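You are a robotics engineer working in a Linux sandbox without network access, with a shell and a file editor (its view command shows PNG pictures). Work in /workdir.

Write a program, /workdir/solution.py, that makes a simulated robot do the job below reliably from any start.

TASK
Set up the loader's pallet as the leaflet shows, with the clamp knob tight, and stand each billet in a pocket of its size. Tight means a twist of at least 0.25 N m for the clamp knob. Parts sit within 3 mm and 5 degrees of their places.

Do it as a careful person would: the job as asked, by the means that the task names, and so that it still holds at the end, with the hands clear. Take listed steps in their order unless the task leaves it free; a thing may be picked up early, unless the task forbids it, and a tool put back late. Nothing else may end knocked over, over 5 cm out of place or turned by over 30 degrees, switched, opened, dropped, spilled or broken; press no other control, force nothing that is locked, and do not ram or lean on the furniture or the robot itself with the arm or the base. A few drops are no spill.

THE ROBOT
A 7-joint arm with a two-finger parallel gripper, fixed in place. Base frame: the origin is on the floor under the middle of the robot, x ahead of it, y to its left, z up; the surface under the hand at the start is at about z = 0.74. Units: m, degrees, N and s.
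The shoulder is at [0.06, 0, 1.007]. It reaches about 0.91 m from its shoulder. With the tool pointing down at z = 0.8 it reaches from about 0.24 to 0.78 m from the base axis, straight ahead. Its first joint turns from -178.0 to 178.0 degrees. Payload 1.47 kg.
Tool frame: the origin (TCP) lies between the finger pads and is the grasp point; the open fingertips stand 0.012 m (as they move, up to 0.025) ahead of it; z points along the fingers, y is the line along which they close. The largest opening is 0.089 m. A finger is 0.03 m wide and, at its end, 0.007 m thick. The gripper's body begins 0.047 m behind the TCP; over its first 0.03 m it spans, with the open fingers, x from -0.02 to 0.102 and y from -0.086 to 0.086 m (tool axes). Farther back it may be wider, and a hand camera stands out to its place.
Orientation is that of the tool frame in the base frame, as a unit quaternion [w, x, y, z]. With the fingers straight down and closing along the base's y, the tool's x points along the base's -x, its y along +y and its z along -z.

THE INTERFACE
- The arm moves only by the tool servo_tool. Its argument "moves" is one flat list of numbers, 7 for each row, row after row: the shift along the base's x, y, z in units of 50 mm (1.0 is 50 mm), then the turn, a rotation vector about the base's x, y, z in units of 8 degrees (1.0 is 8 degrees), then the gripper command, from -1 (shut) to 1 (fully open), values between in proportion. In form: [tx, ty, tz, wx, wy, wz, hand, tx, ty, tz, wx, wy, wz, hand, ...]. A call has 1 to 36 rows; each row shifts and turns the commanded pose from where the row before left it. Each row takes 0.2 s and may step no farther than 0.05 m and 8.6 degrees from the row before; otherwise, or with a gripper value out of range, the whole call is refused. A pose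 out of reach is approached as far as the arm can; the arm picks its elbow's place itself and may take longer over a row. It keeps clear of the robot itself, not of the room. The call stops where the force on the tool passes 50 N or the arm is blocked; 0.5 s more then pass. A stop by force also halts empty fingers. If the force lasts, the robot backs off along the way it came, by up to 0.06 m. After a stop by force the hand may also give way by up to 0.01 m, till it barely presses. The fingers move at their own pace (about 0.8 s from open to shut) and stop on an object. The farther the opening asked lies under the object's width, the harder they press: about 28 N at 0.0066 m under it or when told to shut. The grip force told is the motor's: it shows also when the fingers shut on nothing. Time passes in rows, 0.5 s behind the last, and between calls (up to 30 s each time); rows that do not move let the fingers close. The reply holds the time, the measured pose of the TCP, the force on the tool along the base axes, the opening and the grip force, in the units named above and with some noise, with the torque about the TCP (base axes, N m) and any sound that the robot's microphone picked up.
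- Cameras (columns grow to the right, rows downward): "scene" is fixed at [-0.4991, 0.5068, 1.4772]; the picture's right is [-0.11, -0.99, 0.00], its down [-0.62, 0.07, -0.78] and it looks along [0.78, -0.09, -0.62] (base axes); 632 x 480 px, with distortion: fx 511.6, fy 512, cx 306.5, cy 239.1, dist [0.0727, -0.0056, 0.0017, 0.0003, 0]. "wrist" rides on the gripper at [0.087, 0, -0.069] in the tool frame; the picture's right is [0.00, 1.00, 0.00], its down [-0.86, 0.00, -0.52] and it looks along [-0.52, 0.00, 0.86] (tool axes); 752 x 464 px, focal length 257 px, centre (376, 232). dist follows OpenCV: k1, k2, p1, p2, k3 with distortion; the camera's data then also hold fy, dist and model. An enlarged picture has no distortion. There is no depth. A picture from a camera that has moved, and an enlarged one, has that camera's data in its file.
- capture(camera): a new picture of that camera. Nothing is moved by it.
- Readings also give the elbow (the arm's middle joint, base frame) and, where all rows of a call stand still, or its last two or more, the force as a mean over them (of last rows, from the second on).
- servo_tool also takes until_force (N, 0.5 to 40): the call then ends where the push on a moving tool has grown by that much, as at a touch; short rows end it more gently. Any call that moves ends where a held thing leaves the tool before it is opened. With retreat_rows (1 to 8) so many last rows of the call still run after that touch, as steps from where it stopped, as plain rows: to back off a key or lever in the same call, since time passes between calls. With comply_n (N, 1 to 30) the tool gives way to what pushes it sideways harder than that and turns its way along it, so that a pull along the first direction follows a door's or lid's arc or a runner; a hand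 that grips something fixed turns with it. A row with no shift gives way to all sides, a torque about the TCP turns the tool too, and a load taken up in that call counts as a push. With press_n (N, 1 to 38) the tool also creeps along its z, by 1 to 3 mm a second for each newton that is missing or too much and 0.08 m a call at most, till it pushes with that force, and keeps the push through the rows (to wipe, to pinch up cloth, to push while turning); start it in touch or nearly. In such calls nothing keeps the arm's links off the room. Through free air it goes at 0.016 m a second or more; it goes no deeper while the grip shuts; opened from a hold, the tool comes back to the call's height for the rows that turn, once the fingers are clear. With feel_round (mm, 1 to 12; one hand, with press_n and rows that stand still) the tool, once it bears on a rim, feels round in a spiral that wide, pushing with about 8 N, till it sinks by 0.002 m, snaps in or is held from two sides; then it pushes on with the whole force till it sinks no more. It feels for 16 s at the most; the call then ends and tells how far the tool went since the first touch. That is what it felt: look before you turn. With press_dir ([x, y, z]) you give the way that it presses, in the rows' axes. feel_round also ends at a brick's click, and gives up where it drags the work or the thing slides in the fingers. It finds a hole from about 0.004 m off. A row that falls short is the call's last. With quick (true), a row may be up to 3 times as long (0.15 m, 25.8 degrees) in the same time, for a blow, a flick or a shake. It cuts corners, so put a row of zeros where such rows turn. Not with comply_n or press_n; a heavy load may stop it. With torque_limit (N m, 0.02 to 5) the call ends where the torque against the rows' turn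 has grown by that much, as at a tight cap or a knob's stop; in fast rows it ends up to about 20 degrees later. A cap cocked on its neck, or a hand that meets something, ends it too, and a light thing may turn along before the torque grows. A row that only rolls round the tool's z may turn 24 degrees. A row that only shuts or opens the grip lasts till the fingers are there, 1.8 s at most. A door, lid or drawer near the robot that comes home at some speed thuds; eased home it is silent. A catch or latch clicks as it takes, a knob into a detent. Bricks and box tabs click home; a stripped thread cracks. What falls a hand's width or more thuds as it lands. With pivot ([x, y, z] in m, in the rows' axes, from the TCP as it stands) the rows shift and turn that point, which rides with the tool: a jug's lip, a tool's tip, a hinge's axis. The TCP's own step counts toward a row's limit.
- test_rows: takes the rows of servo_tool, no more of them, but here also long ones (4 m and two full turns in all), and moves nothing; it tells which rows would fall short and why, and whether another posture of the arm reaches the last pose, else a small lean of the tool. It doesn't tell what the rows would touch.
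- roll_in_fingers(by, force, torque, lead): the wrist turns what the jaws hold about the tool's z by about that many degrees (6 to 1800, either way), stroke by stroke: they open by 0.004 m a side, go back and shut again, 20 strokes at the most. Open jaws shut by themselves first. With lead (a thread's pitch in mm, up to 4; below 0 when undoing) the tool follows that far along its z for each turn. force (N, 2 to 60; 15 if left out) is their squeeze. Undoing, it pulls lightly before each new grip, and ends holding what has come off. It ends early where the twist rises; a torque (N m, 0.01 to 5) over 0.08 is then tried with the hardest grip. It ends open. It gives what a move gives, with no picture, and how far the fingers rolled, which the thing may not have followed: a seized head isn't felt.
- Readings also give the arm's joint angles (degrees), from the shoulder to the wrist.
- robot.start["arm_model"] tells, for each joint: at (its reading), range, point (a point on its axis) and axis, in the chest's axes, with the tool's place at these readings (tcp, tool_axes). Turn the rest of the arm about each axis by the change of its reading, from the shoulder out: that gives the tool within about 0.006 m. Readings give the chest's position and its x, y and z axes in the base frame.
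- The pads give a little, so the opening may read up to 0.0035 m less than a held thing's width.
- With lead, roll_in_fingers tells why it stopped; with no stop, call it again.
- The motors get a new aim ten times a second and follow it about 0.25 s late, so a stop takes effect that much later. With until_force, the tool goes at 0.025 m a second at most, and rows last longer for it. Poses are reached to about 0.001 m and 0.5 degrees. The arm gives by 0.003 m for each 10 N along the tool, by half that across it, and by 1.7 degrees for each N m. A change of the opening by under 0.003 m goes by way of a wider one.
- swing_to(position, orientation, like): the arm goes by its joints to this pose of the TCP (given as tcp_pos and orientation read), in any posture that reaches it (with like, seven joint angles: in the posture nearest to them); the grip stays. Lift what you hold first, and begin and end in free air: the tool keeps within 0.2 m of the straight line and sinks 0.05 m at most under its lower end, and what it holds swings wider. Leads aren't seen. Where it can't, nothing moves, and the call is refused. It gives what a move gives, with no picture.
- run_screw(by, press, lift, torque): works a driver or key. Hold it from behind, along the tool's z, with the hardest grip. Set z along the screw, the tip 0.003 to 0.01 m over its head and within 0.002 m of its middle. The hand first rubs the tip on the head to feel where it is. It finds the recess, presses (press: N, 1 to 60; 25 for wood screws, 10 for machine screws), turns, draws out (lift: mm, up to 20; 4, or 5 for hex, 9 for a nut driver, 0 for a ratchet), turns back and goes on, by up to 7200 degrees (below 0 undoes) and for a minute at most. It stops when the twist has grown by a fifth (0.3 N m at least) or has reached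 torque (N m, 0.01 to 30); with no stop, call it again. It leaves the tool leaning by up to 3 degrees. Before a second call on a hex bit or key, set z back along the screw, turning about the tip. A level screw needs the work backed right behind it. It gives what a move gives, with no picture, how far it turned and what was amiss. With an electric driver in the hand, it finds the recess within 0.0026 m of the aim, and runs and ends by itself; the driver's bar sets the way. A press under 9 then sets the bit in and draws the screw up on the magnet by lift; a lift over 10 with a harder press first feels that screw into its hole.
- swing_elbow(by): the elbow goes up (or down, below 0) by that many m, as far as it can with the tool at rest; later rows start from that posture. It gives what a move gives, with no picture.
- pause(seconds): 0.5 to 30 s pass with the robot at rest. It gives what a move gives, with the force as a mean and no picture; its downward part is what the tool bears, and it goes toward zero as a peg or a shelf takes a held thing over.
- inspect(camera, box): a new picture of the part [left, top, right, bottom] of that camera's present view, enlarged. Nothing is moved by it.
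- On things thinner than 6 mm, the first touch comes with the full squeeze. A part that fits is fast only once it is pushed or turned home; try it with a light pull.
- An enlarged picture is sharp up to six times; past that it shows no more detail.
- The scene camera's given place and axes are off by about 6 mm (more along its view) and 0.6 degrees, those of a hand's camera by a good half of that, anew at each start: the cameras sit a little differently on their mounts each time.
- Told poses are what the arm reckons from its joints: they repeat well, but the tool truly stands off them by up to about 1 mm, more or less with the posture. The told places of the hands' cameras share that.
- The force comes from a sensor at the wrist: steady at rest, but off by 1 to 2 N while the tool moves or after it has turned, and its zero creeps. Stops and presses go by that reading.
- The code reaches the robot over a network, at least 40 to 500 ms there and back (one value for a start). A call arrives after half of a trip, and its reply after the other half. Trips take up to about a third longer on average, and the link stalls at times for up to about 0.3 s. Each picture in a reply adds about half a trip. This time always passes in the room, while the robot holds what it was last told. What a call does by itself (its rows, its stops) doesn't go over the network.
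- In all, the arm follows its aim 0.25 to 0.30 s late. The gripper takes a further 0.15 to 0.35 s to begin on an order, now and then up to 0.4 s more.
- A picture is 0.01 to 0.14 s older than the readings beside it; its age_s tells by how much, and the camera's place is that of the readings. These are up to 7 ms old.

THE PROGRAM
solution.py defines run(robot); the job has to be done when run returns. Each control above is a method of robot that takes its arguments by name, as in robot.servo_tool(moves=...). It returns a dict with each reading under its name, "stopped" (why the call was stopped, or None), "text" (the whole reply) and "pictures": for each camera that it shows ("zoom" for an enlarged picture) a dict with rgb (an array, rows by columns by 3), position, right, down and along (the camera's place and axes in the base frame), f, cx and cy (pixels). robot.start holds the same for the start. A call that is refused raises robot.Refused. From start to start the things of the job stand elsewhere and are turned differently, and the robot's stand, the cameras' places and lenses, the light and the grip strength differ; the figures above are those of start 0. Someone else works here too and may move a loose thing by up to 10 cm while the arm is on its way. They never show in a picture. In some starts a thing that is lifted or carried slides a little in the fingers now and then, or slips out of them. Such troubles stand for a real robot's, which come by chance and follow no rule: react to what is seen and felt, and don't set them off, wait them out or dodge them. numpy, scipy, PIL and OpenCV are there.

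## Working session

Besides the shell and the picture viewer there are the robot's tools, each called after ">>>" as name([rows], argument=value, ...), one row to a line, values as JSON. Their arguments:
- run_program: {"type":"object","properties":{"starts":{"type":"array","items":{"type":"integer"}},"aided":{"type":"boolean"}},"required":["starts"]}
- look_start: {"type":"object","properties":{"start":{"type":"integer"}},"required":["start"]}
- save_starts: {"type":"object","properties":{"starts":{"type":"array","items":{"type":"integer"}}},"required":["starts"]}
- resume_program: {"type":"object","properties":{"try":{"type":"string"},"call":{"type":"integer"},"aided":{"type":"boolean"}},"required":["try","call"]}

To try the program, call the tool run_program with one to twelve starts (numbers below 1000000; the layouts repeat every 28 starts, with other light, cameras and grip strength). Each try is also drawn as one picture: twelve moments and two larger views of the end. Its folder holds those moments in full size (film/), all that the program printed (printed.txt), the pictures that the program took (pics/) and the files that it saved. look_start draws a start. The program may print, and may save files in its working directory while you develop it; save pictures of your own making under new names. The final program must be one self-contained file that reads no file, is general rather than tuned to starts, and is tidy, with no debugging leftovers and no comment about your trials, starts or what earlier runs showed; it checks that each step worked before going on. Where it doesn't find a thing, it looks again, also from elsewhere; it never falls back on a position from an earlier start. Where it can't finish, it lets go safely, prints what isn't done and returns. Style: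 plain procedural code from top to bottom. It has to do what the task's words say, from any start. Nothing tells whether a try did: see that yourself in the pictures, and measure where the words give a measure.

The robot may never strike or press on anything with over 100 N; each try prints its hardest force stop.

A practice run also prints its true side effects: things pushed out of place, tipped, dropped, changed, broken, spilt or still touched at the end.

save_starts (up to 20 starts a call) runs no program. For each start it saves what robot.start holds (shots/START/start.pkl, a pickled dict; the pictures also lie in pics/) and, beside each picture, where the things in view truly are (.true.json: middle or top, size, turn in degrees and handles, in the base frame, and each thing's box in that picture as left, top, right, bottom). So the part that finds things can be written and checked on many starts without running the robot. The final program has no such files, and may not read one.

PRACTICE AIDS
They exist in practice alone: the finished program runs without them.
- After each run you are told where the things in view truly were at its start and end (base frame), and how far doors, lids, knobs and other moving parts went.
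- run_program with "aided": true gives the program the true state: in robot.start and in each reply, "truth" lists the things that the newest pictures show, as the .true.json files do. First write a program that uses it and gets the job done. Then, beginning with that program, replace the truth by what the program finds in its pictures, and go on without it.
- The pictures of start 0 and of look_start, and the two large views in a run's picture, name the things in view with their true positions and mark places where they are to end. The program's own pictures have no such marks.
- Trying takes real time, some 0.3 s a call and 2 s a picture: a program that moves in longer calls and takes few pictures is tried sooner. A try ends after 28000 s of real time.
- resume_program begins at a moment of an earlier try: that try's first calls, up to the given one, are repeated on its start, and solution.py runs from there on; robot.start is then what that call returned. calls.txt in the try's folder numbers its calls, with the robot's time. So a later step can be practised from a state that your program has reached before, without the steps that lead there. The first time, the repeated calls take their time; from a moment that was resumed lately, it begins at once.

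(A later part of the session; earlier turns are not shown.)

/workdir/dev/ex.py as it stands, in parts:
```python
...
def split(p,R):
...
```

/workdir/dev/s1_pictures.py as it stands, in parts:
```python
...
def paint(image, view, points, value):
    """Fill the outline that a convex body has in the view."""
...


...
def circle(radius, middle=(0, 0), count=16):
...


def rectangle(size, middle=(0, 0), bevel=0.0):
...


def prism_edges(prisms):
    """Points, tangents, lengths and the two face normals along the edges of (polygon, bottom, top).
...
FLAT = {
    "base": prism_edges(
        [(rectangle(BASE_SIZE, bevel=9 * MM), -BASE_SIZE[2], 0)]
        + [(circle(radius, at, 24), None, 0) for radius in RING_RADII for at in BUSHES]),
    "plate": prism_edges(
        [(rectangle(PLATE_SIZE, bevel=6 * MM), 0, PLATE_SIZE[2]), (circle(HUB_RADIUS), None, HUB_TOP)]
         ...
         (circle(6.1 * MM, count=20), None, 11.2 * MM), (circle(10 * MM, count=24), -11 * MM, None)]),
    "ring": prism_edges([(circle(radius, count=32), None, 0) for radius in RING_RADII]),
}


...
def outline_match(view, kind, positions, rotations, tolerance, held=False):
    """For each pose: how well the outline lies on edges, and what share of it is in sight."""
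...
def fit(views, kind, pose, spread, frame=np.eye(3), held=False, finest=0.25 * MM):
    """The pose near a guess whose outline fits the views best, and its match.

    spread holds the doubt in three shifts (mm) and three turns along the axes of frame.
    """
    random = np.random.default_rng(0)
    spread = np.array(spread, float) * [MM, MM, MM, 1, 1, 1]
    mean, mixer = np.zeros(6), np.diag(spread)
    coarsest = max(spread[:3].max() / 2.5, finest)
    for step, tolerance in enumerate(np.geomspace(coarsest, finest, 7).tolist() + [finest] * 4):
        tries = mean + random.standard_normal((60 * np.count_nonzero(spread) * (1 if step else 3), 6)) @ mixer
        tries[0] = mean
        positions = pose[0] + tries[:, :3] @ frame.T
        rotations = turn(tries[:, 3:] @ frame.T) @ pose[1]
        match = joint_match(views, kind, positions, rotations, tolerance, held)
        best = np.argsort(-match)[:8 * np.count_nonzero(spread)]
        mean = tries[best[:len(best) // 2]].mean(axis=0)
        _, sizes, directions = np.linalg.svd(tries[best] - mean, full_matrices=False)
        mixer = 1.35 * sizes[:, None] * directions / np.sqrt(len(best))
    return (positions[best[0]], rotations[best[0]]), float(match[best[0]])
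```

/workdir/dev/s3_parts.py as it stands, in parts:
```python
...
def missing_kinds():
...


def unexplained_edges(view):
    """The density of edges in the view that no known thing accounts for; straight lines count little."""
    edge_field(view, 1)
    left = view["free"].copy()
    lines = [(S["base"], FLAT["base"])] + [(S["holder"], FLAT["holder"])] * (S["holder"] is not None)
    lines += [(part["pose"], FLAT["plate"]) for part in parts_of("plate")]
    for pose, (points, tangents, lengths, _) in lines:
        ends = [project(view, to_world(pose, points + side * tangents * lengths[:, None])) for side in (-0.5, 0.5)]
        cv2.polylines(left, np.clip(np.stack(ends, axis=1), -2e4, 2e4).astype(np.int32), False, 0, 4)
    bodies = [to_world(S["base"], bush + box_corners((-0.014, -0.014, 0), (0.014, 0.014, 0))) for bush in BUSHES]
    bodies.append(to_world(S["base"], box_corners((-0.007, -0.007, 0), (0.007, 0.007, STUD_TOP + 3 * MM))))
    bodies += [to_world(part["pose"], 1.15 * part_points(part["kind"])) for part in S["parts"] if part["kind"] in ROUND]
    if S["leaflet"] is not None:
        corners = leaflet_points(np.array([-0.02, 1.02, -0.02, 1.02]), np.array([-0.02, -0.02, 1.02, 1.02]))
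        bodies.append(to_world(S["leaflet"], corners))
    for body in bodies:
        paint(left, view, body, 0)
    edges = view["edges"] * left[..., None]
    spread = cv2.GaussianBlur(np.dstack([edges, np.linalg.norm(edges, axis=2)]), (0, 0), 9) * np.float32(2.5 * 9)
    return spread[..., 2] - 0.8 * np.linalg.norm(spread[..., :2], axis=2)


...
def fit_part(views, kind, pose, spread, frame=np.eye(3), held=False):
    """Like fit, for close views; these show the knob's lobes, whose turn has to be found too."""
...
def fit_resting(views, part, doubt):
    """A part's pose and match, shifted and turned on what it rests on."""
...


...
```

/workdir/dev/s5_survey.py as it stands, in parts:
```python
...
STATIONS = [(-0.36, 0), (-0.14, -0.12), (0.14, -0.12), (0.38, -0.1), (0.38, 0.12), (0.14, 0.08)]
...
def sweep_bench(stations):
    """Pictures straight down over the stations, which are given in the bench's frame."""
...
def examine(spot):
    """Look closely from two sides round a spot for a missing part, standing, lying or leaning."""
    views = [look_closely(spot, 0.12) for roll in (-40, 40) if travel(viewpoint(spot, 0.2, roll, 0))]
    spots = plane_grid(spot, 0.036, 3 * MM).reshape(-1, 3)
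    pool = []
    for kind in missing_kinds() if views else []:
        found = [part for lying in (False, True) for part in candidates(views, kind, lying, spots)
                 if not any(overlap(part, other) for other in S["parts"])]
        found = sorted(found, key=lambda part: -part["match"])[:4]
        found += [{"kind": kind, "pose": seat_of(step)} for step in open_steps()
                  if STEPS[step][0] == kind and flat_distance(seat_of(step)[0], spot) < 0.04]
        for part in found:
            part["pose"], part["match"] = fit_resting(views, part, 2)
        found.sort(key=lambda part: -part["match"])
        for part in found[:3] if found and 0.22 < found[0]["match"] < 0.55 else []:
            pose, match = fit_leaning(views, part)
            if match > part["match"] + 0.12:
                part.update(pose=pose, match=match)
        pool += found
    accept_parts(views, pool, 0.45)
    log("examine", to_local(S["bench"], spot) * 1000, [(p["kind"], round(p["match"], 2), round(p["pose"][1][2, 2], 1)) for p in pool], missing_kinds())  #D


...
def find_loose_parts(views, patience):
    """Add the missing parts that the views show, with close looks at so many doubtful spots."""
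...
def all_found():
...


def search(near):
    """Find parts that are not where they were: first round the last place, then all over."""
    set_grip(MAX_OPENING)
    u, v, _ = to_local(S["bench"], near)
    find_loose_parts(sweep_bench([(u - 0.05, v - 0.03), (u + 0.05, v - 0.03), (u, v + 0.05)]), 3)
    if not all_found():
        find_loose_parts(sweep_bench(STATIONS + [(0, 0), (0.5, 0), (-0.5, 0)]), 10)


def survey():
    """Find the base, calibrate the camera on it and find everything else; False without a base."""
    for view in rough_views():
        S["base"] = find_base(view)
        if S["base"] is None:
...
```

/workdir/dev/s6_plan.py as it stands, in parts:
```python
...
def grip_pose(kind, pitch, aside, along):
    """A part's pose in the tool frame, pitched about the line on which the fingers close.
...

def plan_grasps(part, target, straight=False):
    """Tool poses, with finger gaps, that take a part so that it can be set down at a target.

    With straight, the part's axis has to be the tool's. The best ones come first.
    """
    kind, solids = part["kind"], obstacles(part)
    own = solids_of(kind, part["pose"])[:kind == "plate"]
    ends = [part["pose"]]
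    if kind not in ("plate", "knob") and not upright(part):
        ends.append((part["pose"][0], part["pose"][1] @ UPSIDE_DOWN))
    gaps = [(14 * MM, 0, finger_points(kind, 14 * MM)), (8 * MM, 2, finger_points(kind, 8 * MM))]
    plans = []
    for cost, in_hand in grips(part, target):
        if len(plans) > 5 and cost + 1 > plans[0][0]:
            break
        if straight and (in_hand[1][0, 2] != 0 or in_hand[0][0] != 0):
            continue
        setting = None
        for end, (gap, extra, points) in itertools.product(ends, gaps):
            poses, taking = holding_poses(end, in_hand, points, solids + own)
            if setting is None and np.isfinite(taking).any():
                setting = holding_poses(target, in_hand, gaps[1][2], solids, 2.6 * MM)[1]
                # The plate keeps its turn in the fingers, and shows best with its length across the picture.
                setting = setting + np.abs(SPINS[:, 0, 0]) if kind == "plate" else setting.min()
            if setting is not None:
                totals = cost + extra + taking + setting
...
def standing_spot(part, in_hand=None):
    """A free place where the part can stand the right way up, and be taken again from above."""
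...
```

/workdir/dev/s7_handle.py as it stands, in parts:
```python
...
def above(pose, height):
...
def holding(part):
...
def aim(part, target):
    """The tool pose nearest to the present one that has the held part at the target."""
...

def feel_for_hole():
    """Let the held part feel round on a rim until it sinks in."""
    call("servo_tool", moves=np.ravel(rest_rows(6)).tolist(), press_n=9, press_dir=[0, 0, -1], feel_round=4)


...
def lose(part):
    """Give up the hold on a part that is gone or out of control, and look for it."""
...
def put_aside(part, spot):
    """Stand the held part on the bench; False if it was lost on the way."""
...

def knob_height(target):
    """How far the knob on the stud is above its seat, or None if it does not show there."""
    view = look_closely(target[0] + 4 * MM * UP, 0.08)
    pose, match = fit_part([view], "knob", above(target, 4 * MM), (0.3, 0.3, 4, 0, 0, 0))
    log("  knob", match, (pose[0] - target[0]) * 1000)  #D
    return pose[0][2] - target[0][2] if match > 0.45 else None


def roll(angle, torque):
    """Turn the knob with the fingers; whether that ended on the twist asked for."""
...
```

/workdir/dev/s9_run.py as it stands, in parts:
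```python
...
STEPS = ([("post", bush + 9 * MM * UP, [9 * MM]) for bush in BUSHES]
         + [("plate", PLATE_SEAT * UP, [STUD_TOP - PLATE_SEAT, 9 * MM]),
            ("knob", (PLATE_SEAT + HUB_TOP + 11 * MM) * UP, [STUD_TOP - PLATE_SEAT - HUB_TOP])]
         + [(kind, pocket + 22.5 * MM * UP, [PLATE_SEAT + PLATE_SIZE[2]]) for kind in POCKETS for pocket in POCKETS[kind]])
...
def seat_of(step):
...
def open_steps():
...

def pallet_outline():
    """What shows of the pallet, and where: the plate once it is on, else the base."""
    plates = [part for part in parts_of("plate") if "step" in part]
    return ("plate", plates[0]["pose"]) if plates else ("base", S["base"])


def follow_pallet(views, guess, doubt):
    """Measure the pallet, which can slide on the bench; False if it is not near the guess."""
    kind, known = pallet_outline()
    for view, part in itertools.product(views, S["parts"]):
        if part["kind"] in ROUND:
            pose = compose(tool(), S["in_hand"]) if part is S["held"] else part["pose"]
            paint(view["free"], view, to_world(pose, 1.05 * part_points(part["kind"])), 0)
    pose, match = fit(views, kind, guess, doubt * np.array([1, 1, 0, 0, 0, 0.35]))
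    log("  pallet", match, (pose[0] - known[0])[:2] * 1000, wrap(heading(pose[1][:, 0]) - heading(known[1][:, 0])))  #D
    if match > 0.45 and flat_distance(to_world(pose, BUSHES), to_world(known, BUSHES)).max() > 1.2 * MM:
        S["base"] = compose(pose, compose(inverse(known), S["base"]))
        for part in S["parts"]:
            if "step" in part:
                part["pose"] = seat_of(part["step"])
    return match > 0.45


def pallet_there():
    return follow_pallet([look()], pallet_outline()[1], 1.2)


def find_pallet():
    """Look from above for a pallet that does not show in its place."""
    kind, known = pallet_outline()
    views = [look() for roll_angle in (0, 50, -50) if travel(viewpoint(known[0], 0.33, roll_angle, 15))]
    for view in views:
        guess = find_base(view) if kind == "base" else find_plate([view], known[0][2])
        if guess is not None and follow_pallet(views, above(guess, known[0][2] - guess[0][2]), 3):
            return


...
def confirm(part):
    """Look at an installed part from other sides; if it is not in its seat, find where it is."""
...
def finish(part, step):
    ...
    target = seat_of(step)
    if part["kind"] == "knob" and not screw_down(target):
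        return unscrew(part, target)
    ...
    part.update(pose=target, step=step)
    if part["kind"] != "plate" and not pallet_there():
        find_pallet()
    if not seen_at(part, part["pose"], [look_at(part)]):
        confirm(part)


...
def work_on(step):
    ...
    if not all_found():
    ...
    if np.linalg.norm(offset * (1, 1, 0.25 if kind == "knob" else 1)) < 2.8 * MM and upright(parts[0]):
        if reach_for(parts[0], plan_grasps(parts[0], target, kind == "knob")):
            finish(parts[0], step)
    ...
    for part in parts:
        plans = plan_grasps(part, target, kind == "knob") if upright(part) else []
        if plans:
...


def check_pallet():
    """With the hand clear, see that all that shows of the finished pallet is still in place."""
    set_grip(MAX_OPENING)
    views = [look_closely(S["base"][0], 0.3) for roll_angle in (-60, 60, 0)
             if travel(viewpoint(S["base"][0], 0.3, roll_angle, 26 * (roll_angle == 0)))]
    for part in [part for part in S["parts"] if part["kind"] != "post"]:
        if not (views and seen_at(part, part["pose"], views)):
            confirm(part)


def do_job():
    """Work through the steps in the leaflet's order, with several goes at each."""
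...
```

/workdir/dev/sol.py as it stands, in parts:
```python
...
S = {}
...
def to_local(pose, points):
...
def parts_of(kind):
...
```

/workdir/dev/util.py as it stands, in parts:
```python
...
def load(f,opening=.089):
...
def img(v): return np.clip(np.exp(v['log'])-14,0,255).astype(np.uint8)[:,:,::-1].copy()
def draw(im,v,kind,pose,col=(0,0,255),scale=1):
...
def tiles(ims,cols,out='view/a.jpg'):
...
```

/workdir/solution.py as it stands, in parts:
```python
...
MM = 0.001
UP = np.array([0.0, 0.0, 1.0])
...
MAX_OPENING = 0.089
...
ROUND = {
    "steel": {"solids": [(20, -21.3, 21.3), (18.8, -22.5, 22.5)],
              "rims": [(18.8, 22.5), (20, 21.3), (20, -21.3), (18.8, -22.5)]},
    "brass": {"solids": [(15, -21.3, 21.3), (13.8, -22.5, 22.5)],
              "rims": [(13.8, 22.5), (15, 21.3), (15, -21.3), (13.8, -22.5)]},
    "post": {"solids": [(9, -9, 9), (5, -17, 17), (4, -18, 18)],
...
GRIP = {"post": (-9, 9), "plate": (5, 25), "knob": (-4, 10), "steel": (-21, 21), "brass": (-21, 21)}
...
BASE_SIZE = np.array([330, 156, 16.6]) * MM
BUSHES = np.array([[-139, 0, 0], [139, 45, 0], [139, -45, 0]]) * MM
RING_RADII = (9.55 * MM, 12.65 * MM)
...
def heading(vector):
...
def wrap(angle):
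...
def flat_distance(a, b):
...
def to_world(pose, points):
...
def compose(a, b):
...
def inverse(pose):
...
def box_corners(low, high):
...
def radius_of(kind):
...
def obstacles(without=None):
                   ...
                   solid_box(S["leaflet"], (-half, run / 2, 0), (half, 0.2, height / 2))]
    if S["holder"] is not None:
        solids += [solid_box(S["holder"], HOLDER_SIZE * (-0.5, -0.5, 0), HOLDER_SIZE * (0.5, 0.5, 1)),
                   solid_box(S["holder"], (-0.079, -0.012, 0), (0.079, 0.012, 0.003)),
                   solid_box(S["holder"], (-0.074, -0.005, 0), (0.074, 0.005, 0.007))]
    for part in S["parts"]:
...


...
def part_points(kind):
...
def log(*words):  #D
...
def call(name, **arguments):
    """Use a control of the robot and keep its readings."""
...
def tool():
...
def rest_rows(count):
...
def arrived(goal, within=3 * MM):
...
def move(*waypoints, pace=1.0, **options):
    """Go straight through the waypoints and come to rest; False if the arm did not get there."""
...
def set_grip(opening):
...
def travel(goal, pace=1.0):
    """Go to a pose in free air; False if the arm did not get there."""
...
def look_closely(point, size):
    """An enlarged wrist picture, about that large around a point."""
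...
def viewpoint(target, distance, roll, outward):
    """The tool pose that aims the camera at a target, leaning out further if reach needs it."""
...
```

```bash
cd /workdir && for s in 29 35 32; do echo == $s; grep -E "calibrated|STEP|pallet|in hand|hanging|lowered|felt|check" runs/019_start$s/log.txt | sed -e 's/\] \[.*\] \[.*\]$/]/' -e 's/^\[[0-9 ]*\] *//' -e 's/go \([0-9]\).*/go \1/' -e 's/  */ /g' -e 's/short 0.00//' -e 's/hanging \[[^]]*\]/hang/' | tr '\n' '|' | sed 's/STEP/\nSTEP/g' | cut -c1-420 | head -12; done
```

```text
== 29
calibrated [ 1.69 -0.13 -0.22] [0.02 0.12 0.1 ] [314.02 455.81 759.14] -45.05|
STEP 0 post go 1|pallet 0.70 [ 0.32 -0.12] 0.04|in hand 0.71 [-0.23 -0.58 0.54] [ 0. 1.01 -0. ]|hang [-0.07 0.01 13.26] |lowered [-0.07 0.01 -0.44]|pallet 0.73 [0.37 0.21] 0.10|check post 0.83 [0.29 0.86 0.17] 0.77|
STEP 1 post go 1|pallet 0.66 [2.61 2.19] -0.05|in hand 0.78 [ 0.25 -0.39 0.44] [ 0. 0.72 -0. ]|hang [ 0.09 -0.54 13.66] |lowered [ 0.49 -0.24 8.46]|felt [-3.01 -1.54 -0.54]|pallet 0.60 [-0.24 0.36] -0.14|check post 0.85 [-2.16 -1.15 0.43] 0.89|
STEP 2 post go 1|pallet 0.79 [-1.99 -1.37] -0.09|in hand 0.76 [-0.84 -0.67 0.75] [-0. 0.82 0. ]|hang [ 0.28 0.1 12.67] |lowered [ 0.08 -0. 6.17]|felt [-1.22 -2.4 -1.13]|pallet 0.74 [-0.14 0.29] -0.01|check post 0.83 [ 0.68 -0.12 1.62] 1.57|
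STEP 3 plate go 1|in hand 0.74 [-0.04 -0.51 -0.11] [-0.28 -0.05 0.08]|in hand 0.73 [-0.33 -0.35 0.23] [-0.05 0.08 -0.09]|hang [-0.05 0.07 13.27] |lowered [-0.25 -0.23 -0.43]|check plate 0.71 [ 0.22 -0.18 -0.49] 0.18|
STEP 4 knob go 1|pallet 0.72 [ 0.38 -0.09] -0.09|in hand 0.81 [ 0.52 -0.61 -0.14] [ -0.15 0.45 -36.8 ]|hang [ 0.11 -0.04 19.11] |lowered [ 0.01 0.06 13.41]|felt [-1.79 -3.44 7.71]|pallet 0.72 [-1.18 -2.28] 0.00|check knob 0.93 [-0.44 -0.57 -0.77] 0.51|
STEP 5 steel go 1|
STEP 5 steel go 2|
STEP 5 steel go 3|pallet 0.65 [0.34 0.27] -0.04|in hand 0.79 [ 0.39 -0.63 -0.11] [ 0. 0.29 -0. ]|hang [ 0.09 -0.37 26.96] |lowered [-0.01 0.23 -0.44]|pallet 0.64 [0.35 0.05] -0.12|check steel 0.75 [0.47 1.44 0.08] 0.94|
STEP 6 steel go 1|pallet 0.64 [0.52 0.38] -0.03|in hand 0.79 [ 0.39 -0.47 0.24] [-0. 0.29 0. ]|hang [-0.7 0.54 27.41] |lowered [ 0. 0.24 -0.89]|pallet 0.61 [0.63 0.02] -0.08|check steel 0.72 [ 0.47 0.61 -0.45] 0.14|
STEP 7 steel go 1|pallet 0.76 [0.44 0.48] 0.15|in hand 0.84 [ 1.19 -0.62 -0.43] [0. 0.33 0. ]|hang [-0.39 -0.33 27.47] |lowered [ 0.11 -0.63 18.17]|lowered [ 0.51 -0.23 -1.03]|pallet 0.76 [0.53 0.64] 0.10|check steel 0.68 [ 0.5 0.61 -0.74] 0.12|
STEP 8 steel go 1|pallet 0.69 [0.46 0.13] 0.02|in hand 0.87 [ 1.25 -0.75 -0.28] [-0. 0.17 0. ]|hang [ 0.17 0.25 27.23] |lowered [ 0.27 0.25 -0.97]|pallet 0.62 [0.45 0.04] -0.02|check steel 0.72 [-0.1 0.61 -1.05] 0.73|
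== 35
calibrated [-0.83 0.31 -6.66] [0.55 0.07 0.31] [543.6 150.42 758.44] -90.06|
STEP 0 post go 1|pallet 0.71 [ 0.8 -0.5] 0.32|in hand 0.70 [-0.31 -0.14 0.21] [-0. 0.69 -0. ]|hang [ 0.1 0.42 12.16] |lowered [ 0.6 0.12 -0.54]|pallet 0.73 [-0.13 -0.03] -0.24|check post 0.78 [1.37 0.59 0.27] 0.65|
STEP 1 post go 1|pallet 0.70 [-0.02 0.46] -0.13|in hand 0.76 [-1.28 -0.23 0.83] [0. 1.29 0. ]|hang [ 0.15 -0.19 12.21] |lowered [-0.05 0.41 7.21]|felt [-1.65 0.01 -0.69]|pallet 0.68 [0.06 0.34] -0.14|check post 0.83 [ 0.1 -0.06 0.46] 0.57|
STEP 2 post go 1|pallet 0.79 [0.51 0.52] -0.29|in hand 0.71 [-0.13 -0.23 0.49] [0. 0.76 0. ]|hang [ 0.41 -0.13 13.03] |lowered [0.31 0.27 7.13]|felt [-1.49 0.07 -1.07]|pallet 0.77 [-0.36 0.24] -0.23|check post 0.80 [ 0.22 -0.25 0.43] 0.40|
STEP 3 plate go 1|in hand 0.64 [-0.19 -0.1 -0.29] [0.22 0.24 0.12]|in hand 0.67 [-0.37 -0.23 0.53] [-0.05 -0.2 -0.04]|hang [ 0.2 0.38 12.46] |lowered [ 0.1 0.18 -0.64]|check plate 0.68 [ 0.64 0.13 -0.55] 0.09|
STEP 4 knob go 1|pallet 0.73 [0.77 0.01] 0.04|in hand 0.80 [ 0.07 -0.17 -0.48] [ 0.03 0.26 -0.08]|hang [-0.4 -0.02 19.28] |lowered [-0.6 -0.32 8.58]|pallet 0.84 [0.3 0.01] -0.03|check knob 0.93 [-0.96 -0.15 -0.74] 0.39|
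STEP 5 steel go 1|pallet 0.75 [ 0.99 -0.11] -0.00|in hand 0.79 [ 0.71 -0.32 -0.23] [ 0. 0.12 -0. ]|hang [ 0.53 0.79 27.54] |lowered [ 0.43 0.79 -0.76]|pallet 0.71 [1.06 0.04] -0.02|check steel 0.64 [ 1.27 0.89 -0.18] 0.41|
STEP 6 steel go 1|pallet 0.66 [0.9 0.26] -0.03|in hand 0.74 [ 0.21 -0.03 -0.21] [0. 0.24 0. ]|hang [-0.19 -0.11 26.58] |lowered [ 0.31 0.09 -0.32]|pallet 0.63 [ 0.68 -0.08] 0.00|check steel 0.74 [0.68 0.01 0.06] 0.22|
STEP 7 steel go 1|pallet 0.80 [1.19 0.81] 0.15|in hand 0.78 [ 0.9 -0.34 -0.37] [-0. -0.05 0. ]|hang [-0.43 0.72 27.01] |lowered [-0.53 -0.28 -1.09]|pallet 0.74 [-0.13 0.08] -0.10|check steel 0.69 [ 0. 0.62 -0.54] 0.47|
STEP 8 steel go 1|pallet 0.74 [-0.35 -0.38] -0.07|in hand 0.81 [ 0.5 -0.7 -0.28] [-0. -0.02 0. ]|hang [ 0.27 0.02 26.97] |lowered [-0.13 0.32 20.67]|felt [-1.63 -0.38 -0.73]|pallet 0.66 [-0.55 -0.44] -0.11|check steel 0.72 [-0.58 0.5 -0.23] 0.34|
STEP 9 brass go 1|pallet 0.79 [-0.67 -0.68] -0.15|in hand 0.77 [ 0.56 -0.19 -0.5 ] [ 0. 0.23 -0. ]|hang [-0.57 0.12 27.54] |lowered [-0.07 0.22 -0.66]|pallet 0.76 [ 0.16 -0.06] -0.00|check brass 0.62 [-0.91 -0.44 -2.24] 2.58|
STEP 10 brass go 1|pallet 0.70 [ 0.17 -0.41] 0.00|in hand 0.76 [-0.2 -0.3 0.3] [ 0. -0.07 0. ]|hang [ 0.68 -0.45 27.37] |lowered [ 0.28 -0.25 20.17]|felt [ 0.08 -0.25 -0.43]|pallet 0.69 [0.25 0.01] -0.05|check brass 0.69 [ 0.23 0.13 -0.89] 1.32|
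== 32
calibrated [-1.5 0.83 -3.27] [-0.19 -0.18 -0.24] [491.93 349.13 757.48] -45.08|
STEP 0 post go 1|pallet 0.77 [-0.09 0.35] 0.03|in hand 0.68 [-0.42 0.53 0.68] [-0. 0.52 0. ]|hang [-0.12 0.03 13.29] |lowered [ 0.58 0.43 -0.31]|pallet 0.77 [0.18 0.24] 0.08|check post 0.83 [0.62 1.05 0.28] 0.41|
STEP 1 post go 1|pallet 0.73 [-0.22 0.42] -0.04|in hand 0.77 [-0.05 0.08 -0.1 ] [-0. 0.14 0. ]|hang [ 0.05 -0.15 12.77] |lowered [ 0.25 0.25 -0.63]|pallet 0.73 [-0.27 0.17] 0.01|check post 0.84 [0.87 0.58 0.46] 0.39|
STEP 2 post go 1|pallet 0.79 [0.03 0.63] -0.04|in hand 0.75 [-0.35 0.2 0.64] [0. 0.66 0. ]|hang [ 0.34 0.43 12.67] |lowered [-0.06 0.13 -0.53]|pallet 0.78 [-0.17 0.52] -0.06|check post 0.80 [ 0.4 0.56 -0.28] 0.62|
STEP 3 plate go 1|in hand 0.78 [ 1.11 0.29 -0.19] [-0.18 0.1 0.03]|in hand 0.82 [-0.35 0.13 -0.14] [ 0.04 -0.08 -0.08]|hang [-0.77 -0.46 13.73] |lowered [-0.07 -0.16 -0.27]|check plate 0.77 [ 0.01 0.19 -0.45] 0.13|
STEP 4 knob go 1|pallet 0.78 [0. 0.34] -0.12|in hand 0.88 [ 0.37 0.32 -0.6 ] [ 0.01 0.35 -0.27]|hang [-0.45 -0.71 19.4 ] |lowered [ 0.05 -0.41 8.8 ]|pallet 0.85 [-0.11 -0.27] -0.07|check knob 0.95 [ 0.28 -0.12 -0.5 ] 0.56|
STEP 5 steel go 1|pallet 0.79 [0.14 0.05] -0.08|in hand 0.87 [ 0.11 0.27 -0.49] [ 0. -0.08 0. ]|hang [-1.04 -0.05 26.87] |lowered [-0.04 0.25 -0.13]|pallet 0.78 [-0.09 0.41] -0.07|check steel 0.78 [-0. 0.79 -0.69] 0.07|
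STEP 6 steel go 1|pallet 0.76 [-0.22 -0.15] -0.07|in hand 0.83 [ 0.31 0.17 -0.35] [-0. 0.15 0. ]|hang [ 0.11 -0. 26.5 ] |lowered [ 0.11 -0.3 -0.7 ]|pallet 0.73 [0.02 0.24] -0.13|check steel 0.78 [ 0.5 0.19 -0.65] 0.30|
STEP 7 steel go 1|pallet 0.83 [-0.47 0.47] -0.01|in hand 0.87 [ 0.13 0.41 -0.35] [-0. -0.06 -0. ]|hang [ 0.2 -0.49 26.89] |lowered [ 0.5 0.61 -0.51]|pallet 0.78 [-0.55 0.85] 0.06|check steel 0.76 [ 0.36 0.75 -0.76] 0.24|
STEP 8 steel go 1|pallet 0.27 [-0.57 -0.09] -0.07|pallet 0.77 [-0.47 -0.17] -0.03|in hand 0.89 [-2.39 -0.1 -0.99] [ 0. -5.38 0. ]|hang [-0.45 -0.04 26.2 ] |lowered [-0.15 -0.24 20.9 ]|felt [-7.85 -0.24 3.1 ]|in hand 0.80 [-0.25 0.28 1.49] [0. 5.53 0. ]|hang [-0.37 0.21 26.65] |lowered [-0.57 0.21 21.05]|felt [-2.47 1.11 0.25]|pallet 0.38 [-0.45 -0. ] -0.27|pallet 0.87 [-0.43 -0.34] -0.05|check steel 0.93 [ 0.26 1.05 
STEP 9 brass go 1|pallet 0.76 [0.11 0.37] 0.04|in hand 0.80 [ 0.75 0.03 -0.02] [0. 0.2 0. ]|hang [-0.19 0.47 26.57] |lowered [-0.29 -0.23 -0.93]|pallet 0.64 [ 0.08 -0.03] 0.01|check brass 0.71 [-0.32 -0.04 -1.28] 0.61|
STEP 10 brass go 1|pallet 0.88 [-0.23 -0.19] -0.05|in hand 0.81 [-0.13 0.35 -0.02] [ 0. -0.22 0. ]|hang [-0.04 -0.16 27.28] |lowered [-0.04 -0.06 20.28]|felt [-0.44 -0.36 -0.42]|pallet 0.84 [-0.51 0.14] -0.03|check brass 0.69 [-2.38 -0.12 -2.52] 2.70|check brass 0.77 [-0.21 -0.08 -0.8 ] 0.75|
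```

```bash
cd /workdir/dev && cat > t9.py <<'E'
from util import *
import sys,os
os.chdir('/workdir')
run='runs/019_start30'
S.update(pickle.load(open(run+'/state178.pkl','rb')))
k=parts_of('knob')[0]
fs=[f for f in sorted(glob.glob(run+'/pics/*.png')) if 165<int(f.split('/')[-1][:3])<=182]
print(fs); print(to_local(S['bench'],k['pose'][0])*1000, k['pose'][1][:,2], to_local(S['bench'],S['holder'][0])*1000)
ims=[]
for f in fs[:6]:
    v=load(f); im=img(v); draw(im,v,'lobes',k['pose']); ims.append(cv2.resize(im,(600,370)))
tiles(ims,2)
E
python t9.py
```

```text
['runs/019_start30/pics/171_wrist.png', 'runs/019_start30/pics/174_zoom.png', 'runs/019_start30/pics/181_zoom.png']
[ -57.08 -129.55   39.3 ] [ 0.67  0.67 -0.33] [ -49.81 -149.42    0.  ]
```

View /workdir/view/a.jpg

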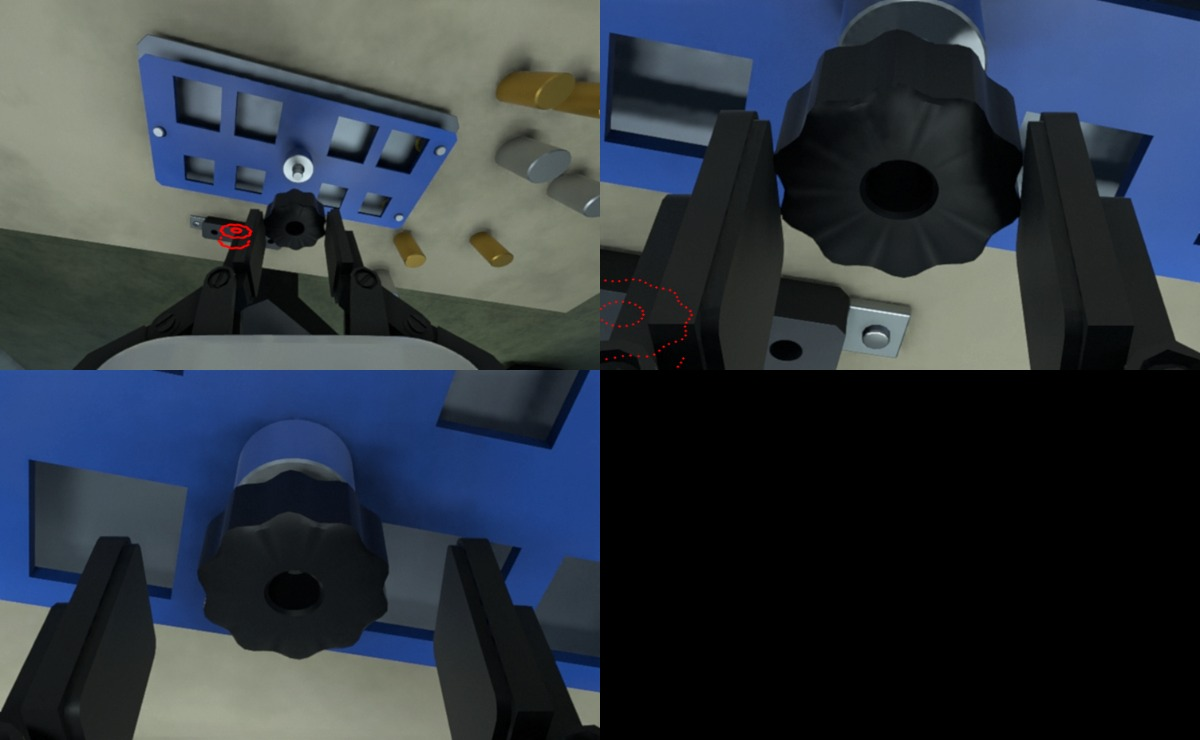

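```bash
cd /workdir/dev && sed -i "s/if 165<int(f.split('\/')\[-1\]\[:3\])<=182/if 203<int(f.split('\/')[-1][:3])<=222/" t9.py && python t9.py
```

```text
['runs/019_start30/pics/205_wrist.png', 'runs/019_start30/pics/207_zoom.png', 'runs/019_start30/pics/209_zoom.png', 'runs/019_start30/pics/212_zoom.png', 'runs/019_start30/pics/216_zoom.png', 'runs/019_start30/pics/220_wrist.png', 'runs/019_start30/pics/222_wrist.png']
[ -57.08 -129.55   39.3 ] [ 0.67  0.67 -0.33] [ -49.81 -149.42    0.  ]
```

View /workdir/view/a.jpg

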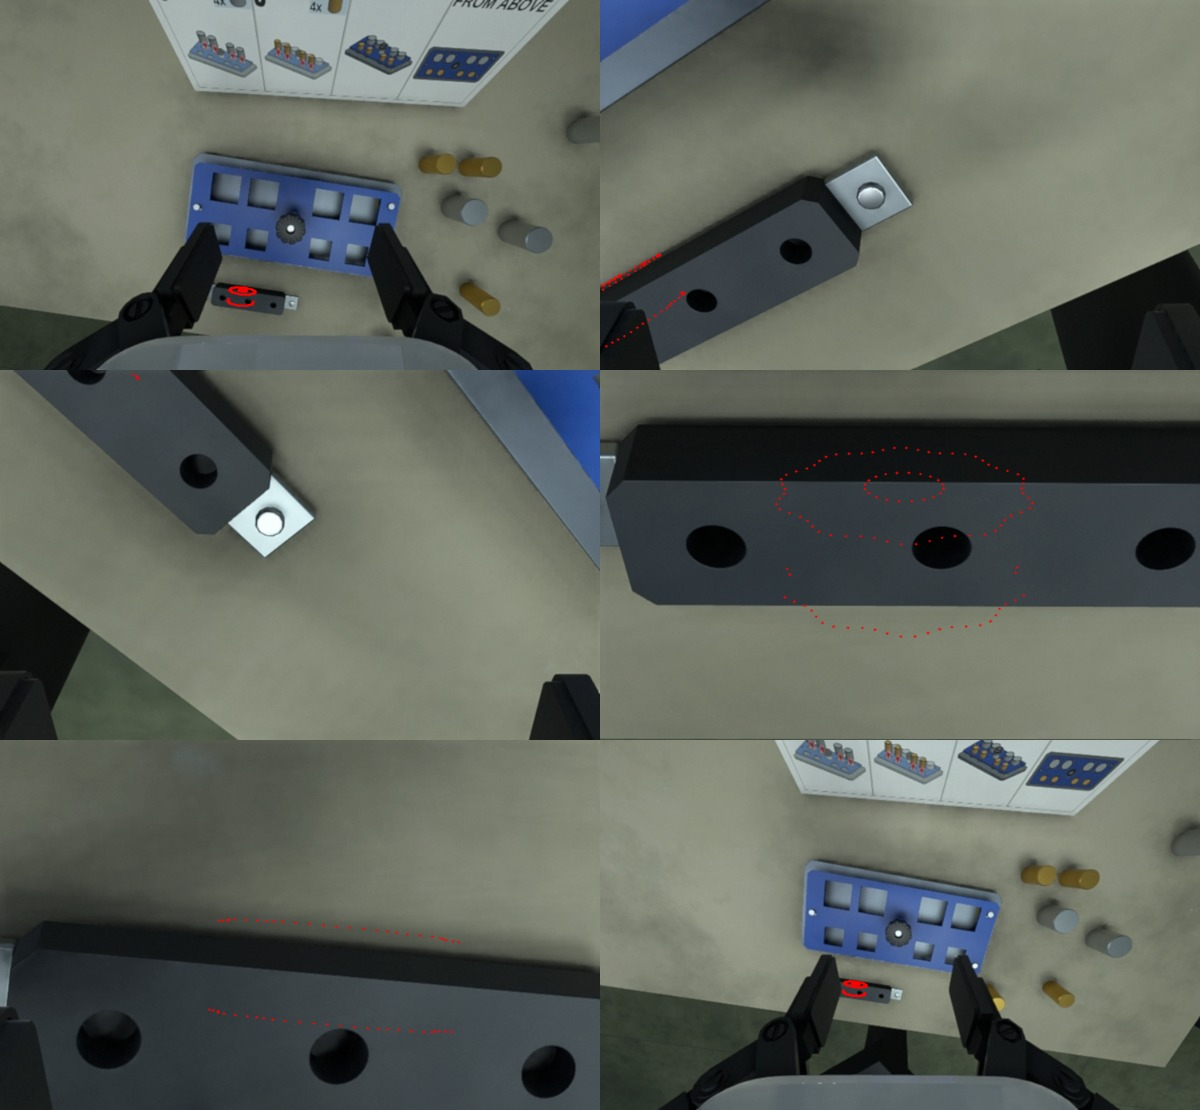

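```bash
cd /workdir && cat > dev/ed.py <<'E'
def sub(p,a,b):
    p='/workdir/dev/'+p; s=open(p).read(); assert s.count(a)==1,(p,a,s.count(a)); open(p,'w').write(s.replace(a,b))
def func(p,name,new):
    """replace top-level function"""
    import re
    p='/workdir/dev/'+p; s=open(p).read()
    m=re.search(r'^def '+name+r'\(.*?(?=^\S|\Z)',s,re.S|re.M) 
    start=m.start(); rest=s[start:].split('\n'); n=1
    while n<len(rest) and (not rest[n] or rest[n][0] in ' \t'): n+=1
    end=start+len('\n'.join(rest[:n]))+1
    open(p,'w').write(s[:start]+(new.strip('\n')+'\n\n\n' if new else '')+s[end:])
E
cd dev && python - <<'E'
from ed import *
sub('s1_pictures.py','''    "base": prism_edges(
        [(rectangle(BASE_SIZE, bevel=9 * MM), -BASE_SIZE[2], 0)]
        + [(circle(radius, at, 24), None, 0) for radius in RING_RADII for at in BUSHES]),
''','')
sub('s1_pictures.py','''for radius in RING_RADII]),
''','''for radius in RING_RADII]),
    "rings": prism_edges([(circle(radius, at, 32), None, 0) for radius in RING_RADII for at in BUSHES]),
''')
sub('s1_pictures.py','''        tries[0] = mean
''','''        tries = np.clip(np.vstack([mean, tries]), -3.5 * spread, 3.5 * spread)
''')
sub('s3_parts.py','''[(S["base"], FLAT["base"])] + [(S["holder"], FLAT["holder"])]''','''[(S["base"], prism_edges([(rectangle(BASE_SIZE, bevel=9 * MM), -BASE_SIZE[2], 0)]))]
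    lines += [(S["holder"], FLAT["holder"])]''')
sub('s3_parts.py','''    if S["leaflet"] is not None:
        corners''','''    if S["holder"] is not None:
        bodies += [to_world(S["holder"], box_corners((x, -0.012, 0), (x + 0.02, 0.012, 0.005))) for x in (-0.08, 0.06)]
    if S["leaflet"] is not None:
        corners''')
sub('s5_survey.py','''        found += [{"kind": kind, "pose": seat_of(step)} for step in open_steps()
                  if STEPS[step][0] == kind and flat_distance(seat_of(step)[0], spot) < 0.04]
''','''        found += [{"kind": kind, "pose": above(seat_of(step), height * MM)} for step in open_steps()
                  for height in (range(0, 10, 2) if kind == "knob" else [0])
                  if STEPS[step][0] == kind and flat_distance(seat_of(step)[0], spot) < 0.04]
''')
func('s5_survey.py','search','''
def search(near):
    """Find parts that are not where they were: in a seat, round the last place, then all over."""
    set_grip(MAX_OPENING)
    for step in open_steps():
        if STEPS[step][0] in missing_kinds() and flat_distance(seat_of(step)[0], near) < 0.02:
            examine(seat_of(step)[0])
    u, v, _ = to_local(S["bench"], near)
    for stations, patience in (([(u - 0.05, v - 0.03), (u + 0.05, v - 0.03), (u, v + 0.05)], 3),
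                               (STATIONS + [(0, 0), (0.5, 0), (-0.5, 0)], 10)):
        if not all_found():
            find_loose_parts(sweep_bench(stations), patience)
''')
sub('s6_plan.py','''def plan_grasps(part, target, straight=False):
    """Tool poses, with finger gaps, that take a part so that it can be set down at a target.

    With straight, the part's axis has to be the tool's. The best ones come first.
    """''','''def plan_grasps(part, target):
    """Tool poses, with finger gaps, that take a part so that it can be set down at a target; the best first."""''')
sub('s6_plan.py','''        if straight and (in_hand[1][0, 2] != 0 or in_hand[0][0] != 0):
            continue
''','')
sub('s9_run.py','plan_grasps(parts[0], target, kind == "knob")','plan_grasps(parts[0], target)')
sub('s9_run.py','plan_grasps(part, target, kind == "knob")','plan_grasps(part, target)')
func('s7_handle.py','feel_for_hole','''
def feel_for_hole(width):
    """Let the held part feel round on a rim, in a spiral so many mm wide, until it sinks in."""
    call("servo_tool", moves=np.ravel(rest_rows(6)).tolist(), press_n=9, press_dir=[0, 0, -1], feel_round=width)
''')
sub('s7_handle.py','''                feel_for_hole()
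''','''                feel_for_hole(4 if attempt or left > entries[-1] - 1.2 * MM else 2)
''')
func('s7_handle.py','knob_height','''
def surround_knob(knob, target):
    """Put the fingers squarely round the knob on the stud; its height above its seat, or None if it is not there."""
    view = look_closely(target[0] + 4 * MM * UP, 0.08)
    pose, match = fit_part([view], "knob", above(target, 4 * MM), (0.5, 0.5, 4, 0, 0, 0))
    log("  knob", match, (pose[0] - target[0]) * 1000)  #D
    if match < 0.45:
        return None
    height = pose[0][2] - target[0][2]
    S["in_hand"] = grip_pose("knob", 0, 0, GRIP["knob"][0] + 1)
    goal = aim(knob, above(target, height))
    if not arrived(goal, 2.5 * MM):
        log("  ! regrip", (tool()[0] - goal[0]) * 1000)  #D
        set_grip(2 * radius_of("knob") + 8 * MM)
        move(goal, pace=0.1, until_force=6)
    return height
''')
func('s7_handle.py','screw_down','''
def screw_down(knob, target):
    """Run the knob down the stud and tighten it; False if it does not end tight on the plate."""
    heights, resists = [np.inf, np.inf], False
    for _ in range(9):
        height = surround_knob(knob, target)
        if height is None or resists or height > heights[-2] - MM:
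            break
        heights.append(height)
        resists = roll(1080, 0.35)
    if height is None or height > 2 * MM:
        return False
    # A weak grip slides before the higher twists are reached; the lowest is still above what is asked.
    return any(roll(60, torque) for torque in (0.43, 0.36, 0.3))
''')
func('s7_handle.py','unscrew','''
def unscrew(knob, target):
    """Take a knob that did not run down properly off the stud again."""
    for _ in range(3):
        if surround_knob(knob, target) is not None:
            roll(-1080, 0.6)
    set_grip(0)
    S["held"] = knob
    if holding(knob) and move(above(tool(), 0.04), pace=0.1, until_force=8):
        put_aside(knob, standing_spot(knob))
    else:
        lose(knob)
''')
sub('s9_run.py','screw_down(target)','screw_down(part, target)')
func('s9_run.py','pallet_outline','''
def pallet_outline():
    """What shows of the pallet, and where: the plate once it is on, else the base's rings."""
    plates = [part for part in parts_of("plate") if "step" in part]
    return ("plate", plates[0]["pose"]) if plates else ("rings", S["base"])
''')
func('s9_run.py','follow_pallet','''
def follow_pallet(views, guess, spread):
    """Measure the pallet, which can slide on the bench; False if it is not near the guess."""
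    kind, known = pallet_outline()
    for view, part in itertools.product(views, S["parts"]):
        if part["kind"] in ROUND:
            pose = compose(tool(), S["in_hand"]) if part is S["held"] else part["pose"]
            paint(view["free"], view, to_world(pose, 1.05 * part_points(part["kind"])), 0)
    pose = fit(views, kind, guess, spread)[0]
    match, share = np.hstack([outline_match(view, kind, pose[0][None], pose[1][None], 0.4 * MM) for view in views])
    log("  pallet", float(match @ share / (share.sum() + 1e-6)), share, (pose[0] - known[0])[:2] * 1000, wrap(heading(pose[1][:, 0]) - heading(known[1][:, 0])))  #D
    if share.sum() < 0.08 or match @ share < 0.5 * share.sum():
        return False
    S["base"] = compose(pose, compose(inverse(known), S["base"]))
    for part in S["parts"]:
        if "step" in part:
            part["pose"] = seat_of(part["step"])
    return True
''')
func('s9_run.py','pallet_there','''
def seat_shows(step):
    """Measure the pallet close to a step's seat; False if it does not show there."""
    known = pallet_outline()[1]
    view = look_closely(seat_of(step)[0] * (1, 1, 0) + known[0][2] * UP, 0.06 if STEPS[step][0] == "post" else 0.12)
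    return follow_pallet([view], known, (1.2, 1.2, 0, 0, 0, 0))
''')
sub('s9_run.py','''kind == "base" else''','''kind == "rings" else''')
sub('s9_run.py','''known[0][2] - guess[0][2]), 3):''','''known[0][2] - guess[0][2]), (3, 3, 0, 0, 0, 1.5)):''')
sub('s9_run.py','''    if part["kind"] != "plate" and not pallet_there():
        find_pallet()
    if not seen_at''','''    if not seen_at''')
sub('s9_run.py','not pallet_there()','not seat_shows(step)')
func('s9_run.py','check_pallet','''
def check_pallet():
    """With the hand clear, see that the knob and the billets are all still in place."""
    set_grip(MAX_OPENING)
    travel(viewpoint(S["base"][0], 0.3, 0, 26))
    view = look_closely(S["base"][0], 0.3)
    for part in [part for part in S["parts"] if part["kind"] not in ("post", "plate")]:
        log("  final", part["kind"], fit_resting([view], part, 0.8)[1])  #D
        if fit_resting([view], part, 0.8)[1] < 0.42:
            confirm(part)
''')
E
cd .. && sh dev/build.sh && python -W error -c "import solution" && tail -5 dev/s7_handle.py && grep -n "knob_height" solution.py; sed -n '/^def install/,/^def work_on/p' solution.py
```

```text
        put_aside(knob, standing_spot(knob))
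    else:
        lose(knob)


def install(part, step):
    """Bring the held part into its seat, or else back to the bench."""
    carried = carry(part, seat_of(step))
    if carried and part["kind"] != "plate" and not seat_shows(step):
        find_pallet()
        carried = carry(part, seat_of(step))
    if carried and seat(part, seat_of(step), STEPS[step][2]):
        return finish(part, step)
    if holding(part):
        move(above(tool(), carry_height(part, compose(tool(), S["in_hand"]))), pace=0.4)
    put_aside(part, standing_spot(part, S["in_hand"]))


def work_on(step):
```

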